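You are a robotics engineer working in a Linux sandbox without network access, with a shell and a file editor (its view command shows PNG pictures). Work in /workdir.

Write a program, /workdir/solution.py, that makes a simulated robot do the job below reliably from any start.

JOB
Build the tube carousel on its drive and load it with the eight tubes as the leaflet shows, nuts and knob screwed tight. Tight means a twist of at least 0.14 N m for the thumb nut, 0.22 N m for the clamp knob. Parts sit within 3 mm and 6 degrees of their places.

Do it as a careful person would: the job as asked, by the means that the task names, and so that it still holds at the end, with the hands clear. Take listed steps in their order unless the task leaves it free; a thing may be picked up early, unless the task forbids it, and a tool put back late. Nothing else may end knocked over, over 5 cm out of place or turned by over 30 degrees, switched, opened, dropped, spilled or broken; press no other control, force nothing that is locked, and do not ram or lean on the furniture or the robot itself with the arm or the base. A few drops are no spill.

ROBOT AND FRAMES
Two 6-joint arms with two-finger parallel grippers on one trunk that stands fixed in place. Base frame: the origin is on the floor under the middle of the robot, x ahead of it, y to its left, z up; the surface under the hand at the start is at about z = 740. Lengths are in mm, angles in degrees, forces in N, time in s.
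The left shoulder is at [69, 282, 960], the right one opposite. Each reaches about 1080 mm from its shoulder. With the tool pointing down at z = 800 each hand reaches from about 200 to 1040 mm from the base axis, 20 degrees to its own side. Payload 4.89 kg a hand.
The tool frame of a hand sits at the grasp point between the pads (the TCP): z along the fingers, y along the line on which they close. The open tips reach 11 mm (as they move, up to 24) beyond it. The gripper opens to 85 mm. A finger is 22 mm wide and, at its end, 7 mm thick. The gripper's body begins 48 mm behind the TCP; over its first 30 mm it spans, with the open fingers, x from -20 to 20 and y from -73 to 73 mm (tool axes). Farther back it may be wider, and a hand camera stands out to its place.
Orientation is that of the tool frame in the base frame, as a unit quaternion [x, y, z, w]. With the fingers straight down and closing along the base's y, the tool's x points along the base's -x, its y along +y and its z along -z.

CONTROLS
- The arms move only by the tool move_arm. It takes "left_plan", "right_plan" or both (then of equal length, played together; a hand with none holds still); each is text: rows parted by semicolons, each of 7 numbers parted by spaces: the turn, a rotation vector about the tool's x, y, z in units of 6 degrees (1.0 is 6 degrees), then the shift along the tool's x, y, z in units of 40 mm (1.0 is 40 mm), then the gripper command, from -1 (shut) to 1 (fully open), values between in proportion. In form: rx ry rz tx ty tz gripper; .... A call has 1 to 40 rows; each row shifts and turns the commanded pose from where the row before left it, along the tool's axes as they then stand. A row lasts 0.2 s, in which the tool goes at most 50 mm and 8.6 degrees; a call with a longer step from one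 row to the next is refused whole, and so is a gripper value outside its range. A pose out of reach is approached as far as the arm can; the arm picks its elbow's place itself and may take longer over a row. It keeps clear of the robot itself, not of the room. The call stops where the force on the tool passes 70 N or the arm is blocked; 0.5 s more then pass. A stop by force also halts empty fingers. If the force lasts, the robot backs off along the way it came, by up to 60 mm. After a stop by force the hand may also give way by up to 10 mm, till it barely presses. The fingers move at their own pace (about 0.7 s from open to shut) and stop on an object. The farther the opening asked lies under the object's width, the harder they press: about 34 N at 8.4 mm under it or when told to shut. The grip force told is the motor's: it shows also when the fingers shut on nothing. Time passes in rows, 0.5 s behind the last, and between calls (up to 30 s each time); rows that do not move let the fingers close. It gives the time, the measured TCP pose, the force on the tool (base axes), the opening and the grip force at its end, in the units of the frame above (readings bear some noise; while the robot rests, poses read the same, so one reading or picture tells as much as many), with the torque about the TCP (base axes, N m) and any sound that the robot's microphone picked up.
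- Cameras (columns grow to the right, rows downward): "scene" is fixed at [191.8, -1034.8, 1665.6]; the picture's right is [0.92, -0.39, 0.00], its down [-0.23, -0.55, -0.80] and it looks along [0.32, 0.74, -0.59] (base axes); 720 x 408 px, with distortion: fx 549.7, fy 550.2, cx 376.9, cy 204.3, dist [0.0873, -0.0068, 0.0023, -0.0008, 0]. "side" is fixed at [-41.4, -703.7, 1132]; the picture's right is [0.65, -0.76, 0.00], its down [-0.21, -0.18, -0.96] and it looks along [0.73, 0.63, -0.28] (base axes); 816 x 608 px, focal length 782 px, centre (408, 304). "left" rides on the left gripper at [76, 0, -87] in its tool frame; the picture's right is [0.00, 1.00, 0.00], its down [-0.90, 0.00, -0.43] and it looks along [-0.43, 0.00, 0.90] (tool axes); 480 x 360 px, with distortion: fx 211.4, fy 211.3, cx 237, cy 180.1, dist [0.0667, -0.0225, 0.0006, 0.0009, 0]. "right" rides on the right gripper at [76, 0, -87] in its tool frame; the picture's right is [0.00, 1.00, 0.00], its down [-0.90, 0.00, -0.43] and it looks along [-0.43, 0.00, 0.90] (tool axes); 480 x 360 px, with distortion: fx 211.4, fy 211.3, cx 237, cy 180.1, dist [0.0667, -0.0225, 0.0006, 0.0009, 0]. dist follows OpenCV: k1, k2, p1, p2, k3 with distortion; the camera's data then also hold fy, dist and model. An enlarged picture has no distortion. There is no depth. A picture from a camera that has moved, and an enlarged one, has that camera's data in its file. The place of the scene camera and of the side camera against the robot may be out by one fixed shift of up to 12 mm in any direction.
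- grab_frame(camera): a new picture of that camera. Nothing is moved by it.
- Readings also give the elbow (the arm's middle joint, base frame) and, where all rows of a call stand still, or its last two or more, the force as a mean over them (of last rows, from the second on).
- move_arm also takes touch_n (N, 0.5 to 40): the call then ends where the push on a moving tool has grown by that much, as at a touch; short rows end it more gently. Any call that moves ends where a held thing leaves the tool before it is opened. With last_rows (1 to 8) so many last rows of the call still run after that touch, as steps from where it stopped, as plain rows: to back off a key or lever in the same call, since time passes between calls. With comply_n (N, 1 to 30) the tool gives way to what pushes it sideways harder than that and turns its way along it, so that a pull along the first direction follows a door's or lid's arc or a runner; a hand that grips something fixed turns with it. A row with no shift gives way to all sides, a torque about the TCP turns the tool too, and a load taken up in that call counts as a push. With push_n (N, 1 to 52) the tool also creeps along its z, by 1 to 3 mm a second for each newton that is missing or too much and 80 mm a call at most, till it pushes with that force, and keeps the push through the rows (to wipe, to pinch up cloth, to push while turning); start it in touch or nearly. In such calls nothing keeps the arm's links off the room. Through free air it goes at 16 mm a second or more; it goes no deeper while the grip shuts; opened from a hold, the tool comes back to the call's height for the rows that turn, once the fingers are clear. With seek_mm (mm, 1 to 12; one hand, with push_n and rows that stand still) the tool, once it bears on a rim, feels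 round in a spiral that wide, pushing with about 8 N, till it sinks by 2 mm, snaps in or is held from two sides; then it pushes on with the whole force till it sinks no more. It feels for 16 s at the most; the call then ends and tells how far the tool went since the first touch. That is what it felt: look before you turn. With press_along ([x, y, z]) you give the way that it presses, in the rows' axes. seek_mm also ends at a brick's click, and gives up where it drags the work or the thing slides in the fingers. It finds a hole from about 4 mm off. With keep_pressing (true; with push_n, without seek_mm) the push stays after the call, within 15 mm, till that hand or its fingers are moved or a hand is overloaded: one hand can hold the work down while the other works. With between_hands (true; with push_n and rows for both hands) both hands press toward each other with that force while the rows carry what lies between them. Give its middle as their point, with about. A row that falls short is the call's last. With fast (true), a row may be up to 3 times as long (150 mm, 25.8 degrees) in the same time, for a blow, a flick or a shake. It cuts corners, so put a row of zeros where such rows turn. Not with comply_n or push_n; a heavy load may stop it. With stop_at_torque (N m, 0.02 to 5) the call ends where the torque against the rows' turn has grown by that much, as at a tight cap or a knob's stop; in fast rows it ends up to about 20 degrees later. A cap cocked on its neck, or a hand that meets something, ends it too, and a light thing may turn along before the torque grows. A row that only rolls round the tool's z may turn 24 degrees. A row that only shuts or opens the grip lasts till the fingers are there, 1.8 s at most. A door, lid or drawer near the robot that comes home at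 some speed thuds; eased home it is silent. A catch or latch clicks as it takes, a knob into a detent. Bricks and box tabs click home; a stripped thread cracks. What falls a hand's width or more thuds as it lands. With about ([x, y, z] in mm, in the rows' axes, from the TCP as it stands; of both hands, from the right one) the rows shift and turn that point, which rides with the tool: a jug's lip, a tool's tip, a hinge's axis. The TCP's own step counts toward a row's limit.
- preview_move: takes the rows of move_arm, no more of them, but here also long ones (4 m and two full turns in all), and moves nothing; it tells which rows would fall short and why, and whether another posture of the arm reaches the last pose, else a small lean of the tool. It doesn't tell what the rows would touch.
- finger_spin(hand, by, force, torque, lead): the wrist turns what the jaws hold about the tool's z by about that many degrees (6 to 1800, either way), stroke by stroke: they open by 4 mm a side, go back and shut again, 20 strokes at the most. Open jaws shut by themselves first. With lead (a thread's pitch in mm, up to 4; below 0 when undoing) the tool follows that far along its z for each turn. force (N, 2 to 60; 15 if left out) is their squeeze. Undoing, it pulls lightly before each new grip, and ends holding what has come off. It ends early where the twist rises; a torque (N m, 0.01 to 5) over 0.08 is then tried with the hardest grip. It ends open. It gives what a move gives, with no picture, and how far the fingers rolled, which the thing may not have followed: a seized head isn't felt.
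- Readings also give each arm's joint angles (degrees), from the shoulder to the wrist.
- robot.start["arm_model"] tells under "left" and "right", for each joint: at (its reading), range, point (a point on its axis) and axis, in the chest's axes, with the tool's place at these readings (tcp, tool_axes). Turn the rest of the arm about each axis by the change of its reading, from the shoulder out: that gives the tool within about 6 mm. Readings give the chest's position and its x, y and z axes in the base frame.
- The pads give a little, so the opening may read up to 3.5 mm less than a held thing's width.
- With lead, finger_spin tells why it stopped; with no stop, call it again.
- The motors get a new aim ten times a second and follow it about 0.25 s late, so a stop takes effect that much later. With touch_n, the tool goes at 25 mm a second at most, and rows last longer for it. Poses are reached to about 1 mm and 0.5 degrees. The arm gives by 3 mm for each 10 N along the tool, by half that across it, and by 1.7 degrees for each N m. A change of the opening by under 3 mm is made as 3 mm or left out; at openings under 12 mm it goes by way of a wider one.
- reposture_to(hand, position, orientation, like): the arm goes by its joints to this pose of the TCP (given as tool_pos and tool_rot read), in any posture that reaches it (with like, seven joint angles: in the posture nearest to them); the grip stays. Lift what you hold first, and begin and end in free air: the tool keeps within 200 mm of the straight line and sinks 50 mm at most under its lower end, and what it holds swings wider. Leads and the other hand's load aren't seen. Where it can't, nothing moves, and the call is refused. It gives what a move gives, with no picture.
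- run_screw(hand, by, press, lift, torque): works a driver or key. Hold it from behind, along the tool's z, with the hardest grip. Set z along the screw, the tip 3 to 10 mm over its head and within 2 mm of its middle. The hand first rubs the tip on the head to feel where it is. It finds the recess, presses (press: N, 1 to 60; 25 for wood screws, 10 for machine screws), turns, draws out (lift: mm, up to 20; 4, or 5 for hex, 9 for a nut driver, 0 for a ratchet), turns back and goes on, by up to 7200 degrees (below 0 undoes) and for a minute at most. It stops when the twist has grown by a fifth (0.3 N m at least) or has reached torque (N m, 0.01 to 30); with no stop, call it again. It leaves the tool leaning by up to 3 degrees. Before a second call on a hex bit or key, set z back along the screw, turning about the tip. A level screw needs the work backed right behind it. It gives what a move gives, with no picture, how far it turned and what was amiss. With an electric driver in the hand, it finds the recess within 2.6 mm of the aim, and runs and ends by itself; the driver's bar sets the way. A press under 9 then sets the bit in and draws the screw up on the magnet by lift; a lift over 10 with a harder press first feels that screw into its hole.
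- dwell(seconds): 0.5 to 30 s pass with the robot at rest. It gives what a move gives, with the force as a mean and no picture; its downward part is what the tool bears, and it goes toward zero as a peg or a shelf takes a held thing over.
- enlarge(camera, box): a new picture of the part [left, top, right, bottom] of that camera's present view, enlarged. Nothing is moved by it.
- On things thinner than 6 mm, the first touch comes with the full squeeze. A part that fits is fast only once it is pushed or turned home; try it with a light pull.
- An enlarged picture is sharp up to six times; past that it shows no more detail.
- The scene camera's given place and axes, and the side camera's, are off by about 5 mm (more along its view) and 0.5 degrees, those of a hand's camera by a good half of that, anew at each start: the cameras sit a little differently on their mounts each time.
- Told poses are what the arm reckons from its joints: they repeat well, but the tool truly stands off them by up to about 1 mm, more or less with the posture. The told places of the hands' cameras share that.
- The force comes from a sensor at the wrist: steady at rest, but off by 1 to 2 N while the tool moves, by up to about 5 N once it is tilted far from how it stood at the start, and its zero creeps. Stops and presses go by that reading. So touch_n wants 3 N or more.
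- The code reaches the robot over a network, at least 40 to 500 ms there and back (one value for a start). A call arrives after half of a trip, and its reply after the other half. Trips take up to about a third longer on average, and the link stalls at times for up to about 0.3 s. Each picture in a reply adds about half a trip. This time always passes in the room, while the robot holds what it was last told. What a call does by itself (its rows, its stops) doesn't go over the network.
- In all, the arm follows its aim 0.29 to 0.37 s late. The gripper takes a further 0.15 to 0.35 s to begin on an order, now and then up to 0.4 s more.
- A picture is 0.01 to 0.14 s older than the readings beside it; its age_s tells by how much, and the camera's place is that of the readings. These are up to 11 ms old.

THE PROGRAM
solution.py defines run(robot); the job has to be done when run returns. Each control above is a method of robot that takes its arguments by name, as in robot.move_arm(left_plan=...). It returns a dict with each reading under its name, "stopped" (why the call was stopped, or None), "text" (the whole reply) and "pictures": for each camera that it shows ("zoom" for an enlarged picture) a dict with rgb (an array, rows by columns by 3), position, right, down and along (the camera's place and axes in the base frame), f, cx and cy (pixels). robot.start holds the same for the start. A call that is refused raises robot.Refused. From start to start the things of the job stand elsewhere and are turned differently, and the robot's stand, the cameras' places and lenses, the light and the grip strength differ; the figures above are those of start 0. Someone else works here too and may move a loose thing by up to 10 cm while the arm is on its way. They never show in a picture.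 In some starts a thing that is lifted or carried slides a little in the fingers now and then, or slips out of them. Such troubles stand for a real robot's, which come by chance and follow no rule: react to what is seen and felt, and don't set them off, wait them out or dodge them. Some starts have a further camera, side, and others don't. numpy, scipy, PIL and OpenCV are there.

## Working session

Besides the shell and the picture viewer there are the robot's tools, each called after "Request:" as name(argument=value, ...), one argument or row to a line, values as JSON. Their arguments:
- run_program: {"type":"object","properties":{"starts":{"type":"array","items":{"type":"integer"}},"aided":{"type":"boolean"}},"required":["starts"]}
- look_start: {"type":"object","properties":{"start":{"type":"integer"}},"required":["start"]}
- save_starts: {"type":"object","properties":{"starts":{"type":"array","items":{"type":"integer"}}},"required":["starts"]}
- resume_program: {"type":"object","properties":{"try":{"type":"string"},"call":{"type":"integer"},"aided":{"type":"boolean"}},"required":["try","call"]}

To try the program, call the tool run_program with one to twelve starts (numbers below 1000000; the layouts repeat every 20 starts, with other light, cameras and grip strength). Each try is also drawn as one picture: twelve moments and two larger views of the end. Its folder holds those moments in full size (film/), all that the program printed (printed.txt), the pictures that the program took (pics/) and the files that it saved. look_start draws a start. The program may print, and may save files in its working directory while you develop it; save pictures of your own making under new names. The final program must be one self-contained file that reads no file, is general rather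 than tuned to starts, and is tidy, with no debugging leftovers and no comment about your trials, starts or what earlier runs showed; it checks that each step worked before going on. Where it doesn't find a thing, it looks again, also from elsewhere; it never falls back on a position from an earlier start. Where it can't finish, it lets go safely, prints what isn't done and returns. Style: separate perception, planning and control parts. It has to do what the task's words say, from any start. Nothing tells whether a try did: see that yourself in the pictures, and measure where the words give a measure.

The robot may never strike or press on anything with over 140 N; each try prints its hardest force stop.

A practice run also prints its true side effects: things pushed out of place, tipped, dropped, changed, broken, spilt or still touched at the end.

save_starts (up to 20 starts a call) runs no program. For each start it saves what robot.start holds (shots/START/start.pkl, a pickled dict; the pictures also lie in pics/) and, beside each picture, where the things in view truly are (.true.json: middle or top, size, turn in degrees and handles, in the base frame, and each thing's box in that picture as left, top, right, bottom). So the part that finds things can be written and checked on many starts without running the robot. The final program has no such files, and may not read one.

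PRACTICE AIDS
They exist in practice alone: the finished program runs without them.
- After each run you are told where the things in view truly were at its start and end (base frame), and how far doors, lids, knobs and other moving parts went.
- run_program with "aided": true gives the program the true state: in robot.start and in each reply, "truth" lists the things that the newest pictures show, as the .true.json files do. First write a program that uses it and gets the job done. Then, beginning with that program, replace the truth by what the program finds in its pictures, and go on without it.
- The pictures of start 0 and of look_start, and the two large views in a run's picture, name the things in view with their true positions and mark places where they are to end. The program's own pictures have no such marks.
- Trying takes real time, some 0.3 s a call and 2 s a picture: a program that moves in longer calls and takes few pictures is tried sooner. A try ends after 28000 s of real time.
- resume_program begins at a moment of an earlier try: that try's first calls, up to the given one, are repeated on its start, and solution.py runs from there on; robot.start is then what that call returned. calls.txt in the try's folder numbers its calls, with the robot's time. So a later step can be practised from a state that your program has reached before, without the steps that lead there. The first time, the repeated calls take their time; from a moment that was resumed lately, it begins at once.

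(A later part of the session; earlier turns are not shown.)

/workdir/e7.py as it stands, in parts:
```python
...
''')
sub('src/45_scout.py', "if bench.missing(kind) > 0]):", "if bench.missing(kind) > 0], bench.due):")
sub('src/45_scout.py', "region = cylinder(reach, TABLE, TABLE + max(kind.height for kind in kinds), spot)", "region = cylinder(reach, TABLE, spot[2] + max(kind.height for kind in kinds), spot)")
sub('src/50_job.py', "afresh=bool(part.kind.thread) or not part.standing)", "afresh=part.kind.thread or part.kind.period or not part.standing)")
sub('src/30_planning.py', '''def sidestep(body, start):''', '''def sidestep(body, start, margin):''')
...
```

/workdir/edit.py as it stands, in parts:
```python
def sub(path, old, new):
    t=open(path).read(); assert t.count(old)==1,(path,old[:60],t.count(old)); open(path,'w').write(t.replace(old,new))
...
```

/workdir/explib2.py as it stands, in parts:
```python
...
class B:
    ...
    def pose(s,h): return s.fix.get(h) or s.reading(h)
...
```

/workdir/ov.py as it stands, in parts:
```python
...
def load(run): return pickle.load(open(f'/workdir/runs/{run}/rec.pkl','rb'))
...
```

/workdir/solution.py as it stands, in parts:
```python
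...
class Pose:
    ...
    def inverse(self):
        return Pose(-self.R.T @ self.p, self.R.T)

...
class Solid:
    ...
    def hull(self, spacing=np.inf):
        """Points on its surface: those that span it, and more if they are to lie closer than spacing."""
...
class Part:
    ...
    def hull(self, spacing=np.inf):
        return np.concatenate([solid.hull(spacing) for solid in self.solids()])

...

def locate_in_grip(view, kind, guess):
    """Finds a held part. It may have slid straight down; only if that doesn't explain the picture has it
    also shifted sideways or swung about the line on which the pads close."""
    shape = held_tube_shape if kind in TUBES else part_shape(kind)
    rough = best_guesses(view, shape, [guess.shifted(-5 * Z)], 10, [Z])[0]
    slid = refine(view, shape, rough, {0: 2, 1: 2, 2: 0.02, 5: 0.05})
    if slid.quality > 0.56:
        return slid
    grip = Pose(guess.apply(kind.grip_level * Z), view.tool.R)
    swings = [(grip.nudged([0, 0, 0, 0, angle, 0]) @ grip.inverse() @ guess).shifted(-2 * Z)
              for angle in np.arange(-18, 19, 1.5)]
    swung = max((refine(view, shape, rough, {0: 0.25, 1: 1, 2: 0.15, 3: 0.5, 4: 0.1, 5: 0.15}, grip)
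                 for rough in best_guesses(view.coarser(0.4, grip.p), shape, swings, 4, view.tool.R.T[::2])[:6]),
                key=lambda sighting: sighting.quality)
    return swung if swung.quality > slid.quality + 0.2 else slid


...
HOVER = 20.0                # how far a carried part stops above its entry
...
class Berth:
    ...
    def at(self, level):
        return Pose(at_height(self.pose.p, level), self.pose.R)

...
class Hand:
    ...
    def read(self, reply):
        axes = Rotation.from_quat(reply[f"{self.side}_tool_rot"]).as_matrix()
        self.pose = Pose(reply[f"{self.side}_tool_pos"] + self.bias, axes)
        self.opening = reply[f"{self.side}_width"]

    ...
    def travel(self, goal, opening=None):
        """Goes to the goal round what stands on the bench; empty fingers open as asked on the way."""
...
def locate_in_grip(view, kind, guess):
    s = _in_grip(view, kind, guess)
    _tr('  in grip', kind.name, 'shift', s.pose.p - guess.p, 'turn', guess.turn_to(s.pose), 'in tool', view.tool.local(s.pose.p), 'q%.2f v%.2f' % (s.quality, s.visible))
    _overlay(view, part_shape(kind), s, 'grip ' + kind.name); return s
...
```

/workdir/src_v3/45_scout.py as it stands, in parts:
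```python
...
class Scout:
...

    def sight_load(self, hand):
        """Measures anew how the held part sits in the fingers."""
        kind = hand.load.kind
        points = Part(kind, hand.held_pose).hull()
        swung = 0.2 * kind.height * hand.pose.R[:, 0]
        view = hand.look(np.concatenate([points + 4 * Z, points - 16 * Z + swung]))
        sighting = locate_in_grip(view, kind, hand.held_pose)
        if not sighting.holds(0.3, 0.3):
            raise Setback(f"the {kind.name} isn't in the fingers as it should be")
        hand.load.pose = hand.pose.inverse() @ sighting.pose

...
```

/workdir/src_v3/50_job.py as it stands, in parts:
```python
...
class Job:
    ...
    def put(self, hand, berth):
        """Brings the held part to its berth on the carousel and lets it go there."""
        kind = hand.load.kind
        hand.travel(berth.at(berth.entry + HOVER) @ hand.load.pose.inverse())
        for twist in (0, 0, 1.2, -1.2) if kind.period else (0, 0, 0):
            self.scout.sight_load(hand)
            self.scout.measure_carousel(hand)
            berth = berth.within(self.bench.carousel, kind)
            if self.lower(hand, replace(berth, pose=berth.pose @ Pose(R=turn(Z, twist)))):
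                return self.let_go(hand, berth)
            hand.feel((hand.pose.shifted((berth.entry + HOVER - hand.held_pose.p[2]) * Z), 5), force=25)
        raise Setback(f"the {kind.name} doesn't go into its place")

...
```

```bash
cd /workdir && cat src/40_control.py && cat src/05_things.py && cat t37.py
```

```text
# ======================================================================================
# CONTROL: the hands
# ======================================================================================

STROKE = 320.0              # the wrist's roll in one stroke of spinning a nut down


class Setback(Exception):
    """Something didn't go as planned; after a new look the step can be tried again."""


class Impasse(Exception):
    """The job can't be taken any further."""


class Hand:
    """One arm with its gripper and its camera."""

    def __init__(self, robot, side, bench):
        self.robot, self.side, self.bench = robot, side, bench
        self.lens = robot.start["pictures"][side]
        self.mount, self.white = CAMERA, None
        self.bias = np.zeros(3)     # from the tool's reading to its steadier place as the pictures tell it
        self.drive = None           # where this hand finds the drive
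        self.load = None            # the part that it holds, with its pose in the tool's frame
        self.gripped = 0.0          # the opening at which the fingers last stopped on a part
        self.asked = WIDE_OPEN
        self.read(robot.start)

    def read(self, reply):
        axes = Rotation.from_quat(reply[f"{self.side}_tool_rot"]).as_matrix()
        self.pose = Pose(reply[f"{self.side}_tool_pos"] + self.bias, axes)
        self.opening = reply[f"{self.side}_width"]

    @property
    def held_pose(self):
        return self.pose @ self.load.pose

    def solids(self):
        """The fingers, a little closer together than they are, so that their edges aren't taken for a part's."""
        return [solid.placed(self.pose) for solid in gripper_solids(self.opening - 1.2)]

    def look(self, points=None, solids=()):
        """A picture, enlarged on the points if there are any; the solids and the fingers may be in the way."""
        size = np.array(self.lens["rgb"].shape[1::-1], float)
        middle = half = size / 2
        if points is not None:
            local = (self.pose @ self.mount).local(points)
            rays = np.clip(local[:, :2] / np.maximum(local[:, 2:], 20), -1.2, 1.2)
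            rays *= 1 + np.polyval([*self.lens["dist"][1::-1], 0], (rays ** 2).sum(1, keepdims=True))
            pixels = np.clip(rays * self.lens["f"] + (self.lens["cx"], self.lens["cy"]), 0, size)
            half = half * np.clip(((np.ptp(pixels, axis=0) + 8) / size).max(), 1 / 6, 1)
            middle = np.clip((pixels.min(0) + pixels.max(0)) / 2, half, size - half)
        corners = [int(round(n)) for n in (*(middle - half), *(middle + half))]
        picture = self.robot.enlarge(camera=self.side, box=corners)["pictures"]["zoom"]
        axes = Rotation.from_matrix(np.array([picture[name] for name in ("right", "down", "along")]).T)
        told = Pose(picture["position"], axes.as_matrix()) @ CAMERA.inverse()
        self.bias += 0.4 * (told.p - self.pose.p)
        self.pose = told
        if self.white is None:
            self.white = table_colour(picture["rgb"])
        return View(picture, told, self.mount, self.white, [*solids, *self.solids()])

    def follow(self, tools, **options):
        """Takes the tool through these poses, one for each row. Tells why it was stopped, if it was."""
        rows = [" ".join(f"{n:.5f}" for n in (*a.turn_to(b) / 6, *a.local(b.p) / 40, 2 * self.asked / WIDE_OPEN - 1))
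                for a, b in zip([self.pose] + tools, tools)]
        for first in range(0, len(rows), 40):
            reply = self.robot.move_arm(**{f"{self.side}_plan": ";".join(rows[first:first + 40])}, **options)
            self.read(reply)
            if self.load and (self.opening < self.gripped - 3.5 or "left the tool" in (reply["stopped"] or "")):
                name, self.load = self.load.kind.name, None
                raise Setback(f"the {name} slipped out of the fingers")
            if reply["stopped"]:
                return reply["stopped"]
        return None

    def move(self, *waypoints):
        """Goes through free air from waypoint to waypoint, and comes to rest at each."""
        tools = [self.pose]
        for waypoint in waypoints:
            leg = between(self.side, tools[-1], waypoint, 32 if self.load else 45)
            if len(leg) > 1 or waypoint is waypoints[-1] or np.linalg.norm(waypoint.p - tools[-1].p) > 2:
                tools += leg + [waypoint] * 2
        stopped = self.follow(tools[1:])
        if stopped:
            raise Setback(f"the {self.side} arm was stopped: {stopped}")

    def travel(self, goal, opening=None):
        """Goes to the goal round what stands on the bench; empty fingers open as asked on the way."""
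        self.asked = opening or self.asked
        body = Body(self.side, self.gripped if self.load else self.asked, self.bench.solids(), self.load)
        plan = low_route if self.load else route
        waypoints = plan(body, self.pose, goal) or plan(body, self.pose, goal, TRAVEL_MARGIN / 4)
        if waypoints is None:
            raise Setback(f"the {self.side} hand has no clear way to {goal.p.round()}")
        self.move(*waypoints)

    def wait_aside(self):
        place = Pose(WAITING[self.side], pointing_down())
        if np.linalg.norm(self.pose.p - place.p) > 10:
            self.travel(place, WIDE_OPEN)

    def feel(self, *legs, force=8.0):
        """Goes slowly along the legs, each a pose and a step, and tells whether it touched something."""
        tools = [self.pose]
        for goal, step in legs:
            tools += between(self.side, tools[-1], goal, step)
        return bool(self.follow(tools[1:], touch_n=force))

    def seek(self):
        """Feels round for the opening while pressing down lightly, and sinks into it."""
        self.follow([self.pose] * 2, push_n=10, seek_mm=4, press_along=list(-self.pose.R[2]))

    def set_jaws(self, opening):
        self.asked = float(np.clip(opening, 0, WIDE_OPEN))
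        self.follow([self.pose])

    def grip(self, kind, squeeze, widths=None):
        least, most = widths or (kind.grip_width,) * 2
        self.set_jaws(least - squeeze)
        self.gripped = self.opening
        if not least - 4.5 < self.opening < most + 2.5:
            raise Setback(f"the fingers closed to {self.opening} mm, not on the {kind.name}")

    def release(self):
        self.load = None
        self.set_jaws(self.gripped + JAW_PLAY)

    def back_off(self):
        """Goes a little way out from among things, by feel; with a load, straight up."""
        if self.load:
            goal = self.pose.shifted(np.clip(980 - self.pose.p[2], 0, 70) * Z)
        else:
            self.set_jaws(max(self.asked, self.opening + 6))
            goal = retreat(Body(self.side, self.asked, self.bench.solids()), self.pose)
        self.feel((goal, 5), force=20)

    def roll(self, degrees, advance=0.0, **options):
        """Rolls the tool about its axis, clockwise seen from behind, while it advances along it."""
        count = int(abs(degrees) / 23.5) + 1
        step, tools = Pose(advance / count * Z, turn(Z, degrees / count)), [self.pose]
        for _ in range(count):
            tools.append(tools[-1] @ step)
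        return self.follow(tools[1:], **options)

    def spin_down(self, kind, centre, strokes):
        """Runs a nut or knob down its thread in long, light strokes. The wrist starts rolled fully back."""
        for _ in range(strokes):
            self.grip(kind, 4)
            resisted = self.roll(Arm(self.side, self.pose).roll + STROKE / 2, stop_at_torque=0.1)
            self.set_jaws(kind.grip_width + 9)
            centre = centre - kind.pitch * STROKE / 360 * Z
            if resisted:
                break
            self.roll(Arm(self.side, self.pose).roll - STROKE / 2)
            self.follow([Pose(centre, pointing_down(self.pose.yaw + 180))])

    def tighten(self, kind):
        """Turns the nut or knob between the open fingers until it is tight; tells whether it got so."""
        for _ in range(4):
            reply = self.robot.finger_spin(hand=self.side, by=720, lead=kind.pitch, torque=kind.torque)
            self.read(reply)
            self.asked = min(self.opening, WIDE_OPEN)
            if "rose to the torque" in reply["text"]:
                return True
        return False


# ======================================================================================
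# THE THINGS OF THE JOB
# ======================================================================================

TABLE = 740.0
AXIS = np.zeros((1, 3))
STUDS = 50 * heading(45 + 90 * np.arange(4.0))
POCKETS = 74 * heading(22.5 + 45 * np.arange(8.0))
SCREWS = np.array([[x, y, 8.3] for x in (-63, 63) for y in (-68, 68)])
RACK_PLACES = np.array([[x, y, 4] for x in (24, -24) for y in (75, 25, -25, -75)])
SHAFT_TOP, STUD_TOP = 132.0, 115.0                  # above the table, on the drive


@dataclass(frozen=True, eq=False)
class Kind:
    """A kind of part. Its frame has the origin in the middle of the underside and z along its axis."""
    name: str
    colour: str
    radius: float
    height: float
    solids: tuple           # the first is the one to hold it by
    seat: float             # how high above the table its underside ends up
    entry: float            # how high the underside is when it first meets what it goes on or into
    grip_width: float
    grip_level: float       # the fingers close on the axis at this level ...
    grip_depth: float       # ... and this far beyond the TCP,
    floor: float = 0.0      # their tips staying above this level
    spare_levels: tuple = ()    # where else to hold it when it is hard to get at
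    squeeze: float = 12.0   # by how much less than its width the jaws are asked to open
    snag: float = 12.0      # how far above its rest it is at least, if it has caught on something
    period: float = 0.0     # the turn after which it looks the same; 0 for a round part
    reversible: bool = False    # whether either end may be its underside
    glide: float = 0.0      # how far it slides down by itself, where the hand can't follow
    thread: float = 0.0     # length of thread that it runs down
    pitch: float = 0.0
    torque: float = 0.0     # N m to tighten it with

    def depth(self, axes):
        """How far the part reaches below its origin when it has these axes."""
        return -min((solid.hull() @ axes[2]).min() for solid in self.solids)


RING = Kind("thrust ring", "brass", 22, 12, (cylinder(22, 0, 12),), seat=36, entry=SHAFT_TOP,
            grip_width=44, grip_level=6, grip_depth=18, reversible=True, glide=28)
LOWER_DISC = Kind("lower disc", "black", 90, 64,
                  (cylinder(16, 8, 48), cylinder(90, 0, 8), *(cylinder(3, 8, 67, s) for s in STUDS)),
                  seat=48, entry=SHAFT_TOP, grip_width=32, grip_level=33, grip_depth=14, floor=8, period=90)
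SPACER = Kind("spacer", "orange", 9, 40, (cylinder(9, 0, 40),), seat=56, entry=STUD_TOP,
              grip_width=18, grip_level=26, grip_depth=14, squeeze=9, reversible=True)
UPPER_DISC = Kind("upper disc", "grey", 90, 22, (cylinder(16, 4, 22), cylinder(90, 0, 4)), seat=96,
                  entry=SHAFT_TOP, grip_width=32, grip_level=13, grip_depth=16, floor=4, period=90)
NUT = Kind("thumb nut", "brass", 11, 14, (cylinder(11, 4, 14), cylinder(7, 0, 4)), seat=100, entry=STUD_TOP,
           grip_width=21.5, grip_level=8, grip_depth=18, squeeze=9, snag=5, thread=6, pitch=1.0, torque=0.2)
KNOB = Kind("clamp knob", "red", 20, 22, (cylinder(20, 8, 22), cylinder(11, 0, 8)), seat=118, entry=SHAFT_TOP,
            grip_width=39.5, grip_level=13, grip_depth=14, snag=6, thread=7.5, pitch=1.25, torque=0.32)
BLUE_TUBE, CREAM_TUBE = (
    Kind(f"{colour}-capped tube", colour, 9, 100, (cylinder(9.2, 84, 100), cylinder(8, 0, 84)), seat=52,
         entry=100, grip_width=18.3, grip_level=88, grip_depth=13, spare_levels=(62, 36, 10), squeeze=6, snag=4.5)
    for colour in ("blue", "cream"))
TUBES = (BLUE_TUBE, CREAM_TUBE)

# The leaflet's steps: which parts go where on the carousel. With the drive's arrow pointing along -x,
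# the blue caps fill the half on the +y side.
STEPS = {RING: AXIS, LOWER_DISC: AXIS, SPACER: STUDS, UPPER_DISC: AXIS, NUT: STUDS, KNOB: AXIS,
         BLUE_TUBE: POCKETS[:4], CREAM_TUBE: POCKETS[4:]}


@dataclass(eq=False)
class Part:
    kind: Kind
    pose: Pose
    tried: list = field(default_factory=list)       # poses of the tool in which a hand failed to take it

    @property
    def middle(self):
        return self.pose.apply(self.kind.height / 2 * Z)

    @property
    def body(self):
        """The middle of the piece that it is held by."""
        return self.pose.apply(self.kind.solids[0].pose.p)

    @property
    def lean(self):
        return angle_between(self.pose.axis, Z)

    @property
    def standing(self):
        return self.lean < 12

    def solids(self):
        return [solid.placed(self.pose) for solid in self.kind.solids]

    def hull(self, spacing=np.inf):
        return np.concatenate([solid.hull(spacing) for solid in self.solids()])

    def frames(self):
        """The poses that describe it equally well and whose y axis is level, for the pads to close along."""
        kind, axis = self.kind, self.pose.axis
        if kind.period or not 12 < self.lean < 168:
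            return [self.pose @ Pose(R=turn(Z, spin)) for spin in np.arange(0, 360, kind.period or 15)]
        ends = [Pose(self.pose.p, leaning(bearing(axis), self.lean))]
        if kind.reversible:
            ends.append(ends[0] @ Pose(kind.height * Z, turn(Y, 180)))
        return [end @ Pose(R=turn(Z, spin)) for end in ends for spin in (0, 180)]


# The fixtures, each in its own frame on the table. The drive's arrow points along its -x.
ARROW_SOLIDS = tuple(box((x - 13, -half, 0), (x, half, 9)) for x, half in ((-66, 14.5), (-79, 9.5), (-91, 5)))
DRIVE_SOLIDS = (box((-70, -75, 0), (70, 75, 8)), *ARROW_SOLIDS, cylinder(56, 0, 32), cylinder(24, 32, 36),
                cylinder(8.5, 36, 88), cylinder(4, 88, SHAFT_TOP))
RACK_SOLIDS = (box((-45, -99, 0), (45, 99, 35)), box((-45, -110, 0), (45, 110, 4)))
LEAFLET_SHEET = Pose((0, 0, 2), turn(Y, -60))       # x runs up the sheet from the middle of its foot
LEAFLET_SOLIDS = (box((0, -213, -6), (307, 213, 4)).placed(LEAFLET_SHEET), box((0, -210, 0), (195, 210, 3)),
                  box((80, -150, 0), (195, 150, 130)))
# The rack is screwed to the bench, so the walls and the stores along them stand fixed in its frame.
WALL_SOLIDS = (box((206, -1500, -50), (400, 1500, 1500)), box((-1500, 362, -50), (400, 600, 1500)),
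               box((75, -1500, 0), (210, -620, 110)))
TABLE_EDGES = (-605, -920)                          # front and right, in the rack's frame


exec(open('/workdir/t31lib.py').read())
ims=[]
out=[]
for e in S:
    v,k,g=sample(e); s=locate_in_grip(v,k,g); d=s.pose.p-g.p; out.append((*d,s.quality,s.visible))
    if np.linalg.norm(d)>1.5 or s.quality<.5:
        print(e[0],e[1],k.name,d,'lean %.1f q%.2f v%.2f'%(angle_between(s.pose.axis,Z),s.quality,s.visible)); im=show(v,held_tube_shape,s.pose); cv2.putText(im,'%s %d'%e[:2],(4,14),0,.5,(0,255,255)); ims.append(im[:,120:360])
out=np.array(out); print(np.percentile(out,[0,5,50,95,100],axis=0))
while len(ims)%6: ims.append(ims[0]*0)
cv2.imwrite('view/a.png',np.vstack([np.hstack(ims[i:i+6]) for i in range(0,len(ims),6)]))
```

```bash
cd /workdir && cp -r src src_v4 && PYTHONPATH=. python3 - <<'EOF'
from edit import sub
sub('src/45_scout.py','''    def sight_load(self, hand):
        """Measures anew how the held part sits in the fingers."""
        kind = hand.load.kind
        points = Part(kind, hand.held_pose).hull()
''','''    def sight_load(self, hand, taken):
        """Measures anew how the held part sits in the fingers, starting from how it sat there when it was taken."""
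        kind, guess = hand.load.kind, hand.pose @ taken
        points = Part(kind, guess).hull()
''')
sub('src/45_scout.py','''locate_in_grip(view, kind, hand.held_pose)''','''locate_in_grip(view, kind, guess)''')
sub('src/50_job.py','''        kind = hand.load.kind
        hand.travel(berth.at(berth.entry + HOVER) @ hand.load.pose.inverse())
''','''        kind, taken = hand.load.kind, hand.load.pose
        hand.travel(berth.at(berth.entry + HOVER) @ taken.inverse())
''')
sub('src/50_job.py','''self.scout.sight_load(hand)''','''self.scout.sight_load(hand, taken)''')
EOF
cat build.sh; ./build.sh; wc -l solution.py; awk 'length>120' solution.py | wc -l; python3 -c "import ast;ast.parse(open('solution.py').read())"; grep -n "open(\|pickle\|trace\|sight_load" solution.py; head -40 solution.py; tail -15 solution.py; md5sum solution.py
```

```text
#!/bin/bash
cd /workdir; cat src/*.py > solution.py; [ "$1" = dev ] && cat dev_tail.py >> solution.py; [ -n "$2" ] && cat $2 >> solution.py; python3 -c "import solution" && wc -l solution.py
1997 solution.py
1997 solution.py
0
1706:    def sight_load(self, hand, taken):
1891:            self.scout.sight_load(hand, taken)
"""Builds the tube carousel on its drive and loads it with the eight tubes.

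The file runs from geometry and the things of the job through perception, planning and control to the
job itself. Lengths are in mm, angles in degrees, forces in N, all in the robot's base frame.
"""
from contextlib import suppress
from copy import copy
from dataclasses import dataclass, field, replace
from functools import lru_cache
from itertools import chain, compress, product

import cv2
import numpy as np
from scipy.optimize import least_squares
from scipy.spatial.transform import Rotation

# ======================================================================================
# GEOMETRY
# ======================================================================================

X, Y, Z = np.eye(3)


def unit(v):
    v = np.asarray(v, float)
    return v / np.maximum(np.linalg.norm(v, axis=-1, keepdims=True), 1e-9)


def turn(axis, degrees=1.0):
    return cv2.Rodrigues(np.radians(degrees) * np.asarray(axis, float))[0]


def heading(degrees):
    a = np.radians(degrees)
    return np.stack([np.cos(a), np.sin(a), np.zeros_like(a)], -1)


def bearing(v):
    return float(np.degrees(np.arctan2(v[1], v[0])))

                    self.empty(hand)
                hand.wait_aside()

    def undone(self):
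        return ", ".join(f"{len(spots)} x {kind.name}" for kind, spots in self.bench.open_spots.items() if spots)


def run(robot):
    job = Job(robot)
    try:
        job.carry_out()
        print("The carousel is built, tightened and loaded.")
    except Exception as trouble:        # whatever it is, the hands are to let go safely
        print(f"Stopped: {trouble}. Not fitted: {job.undone()}.")
    job.stand_down()
b70c967c9064b28ef3f37e5e8c7bcd49  solution.py
```

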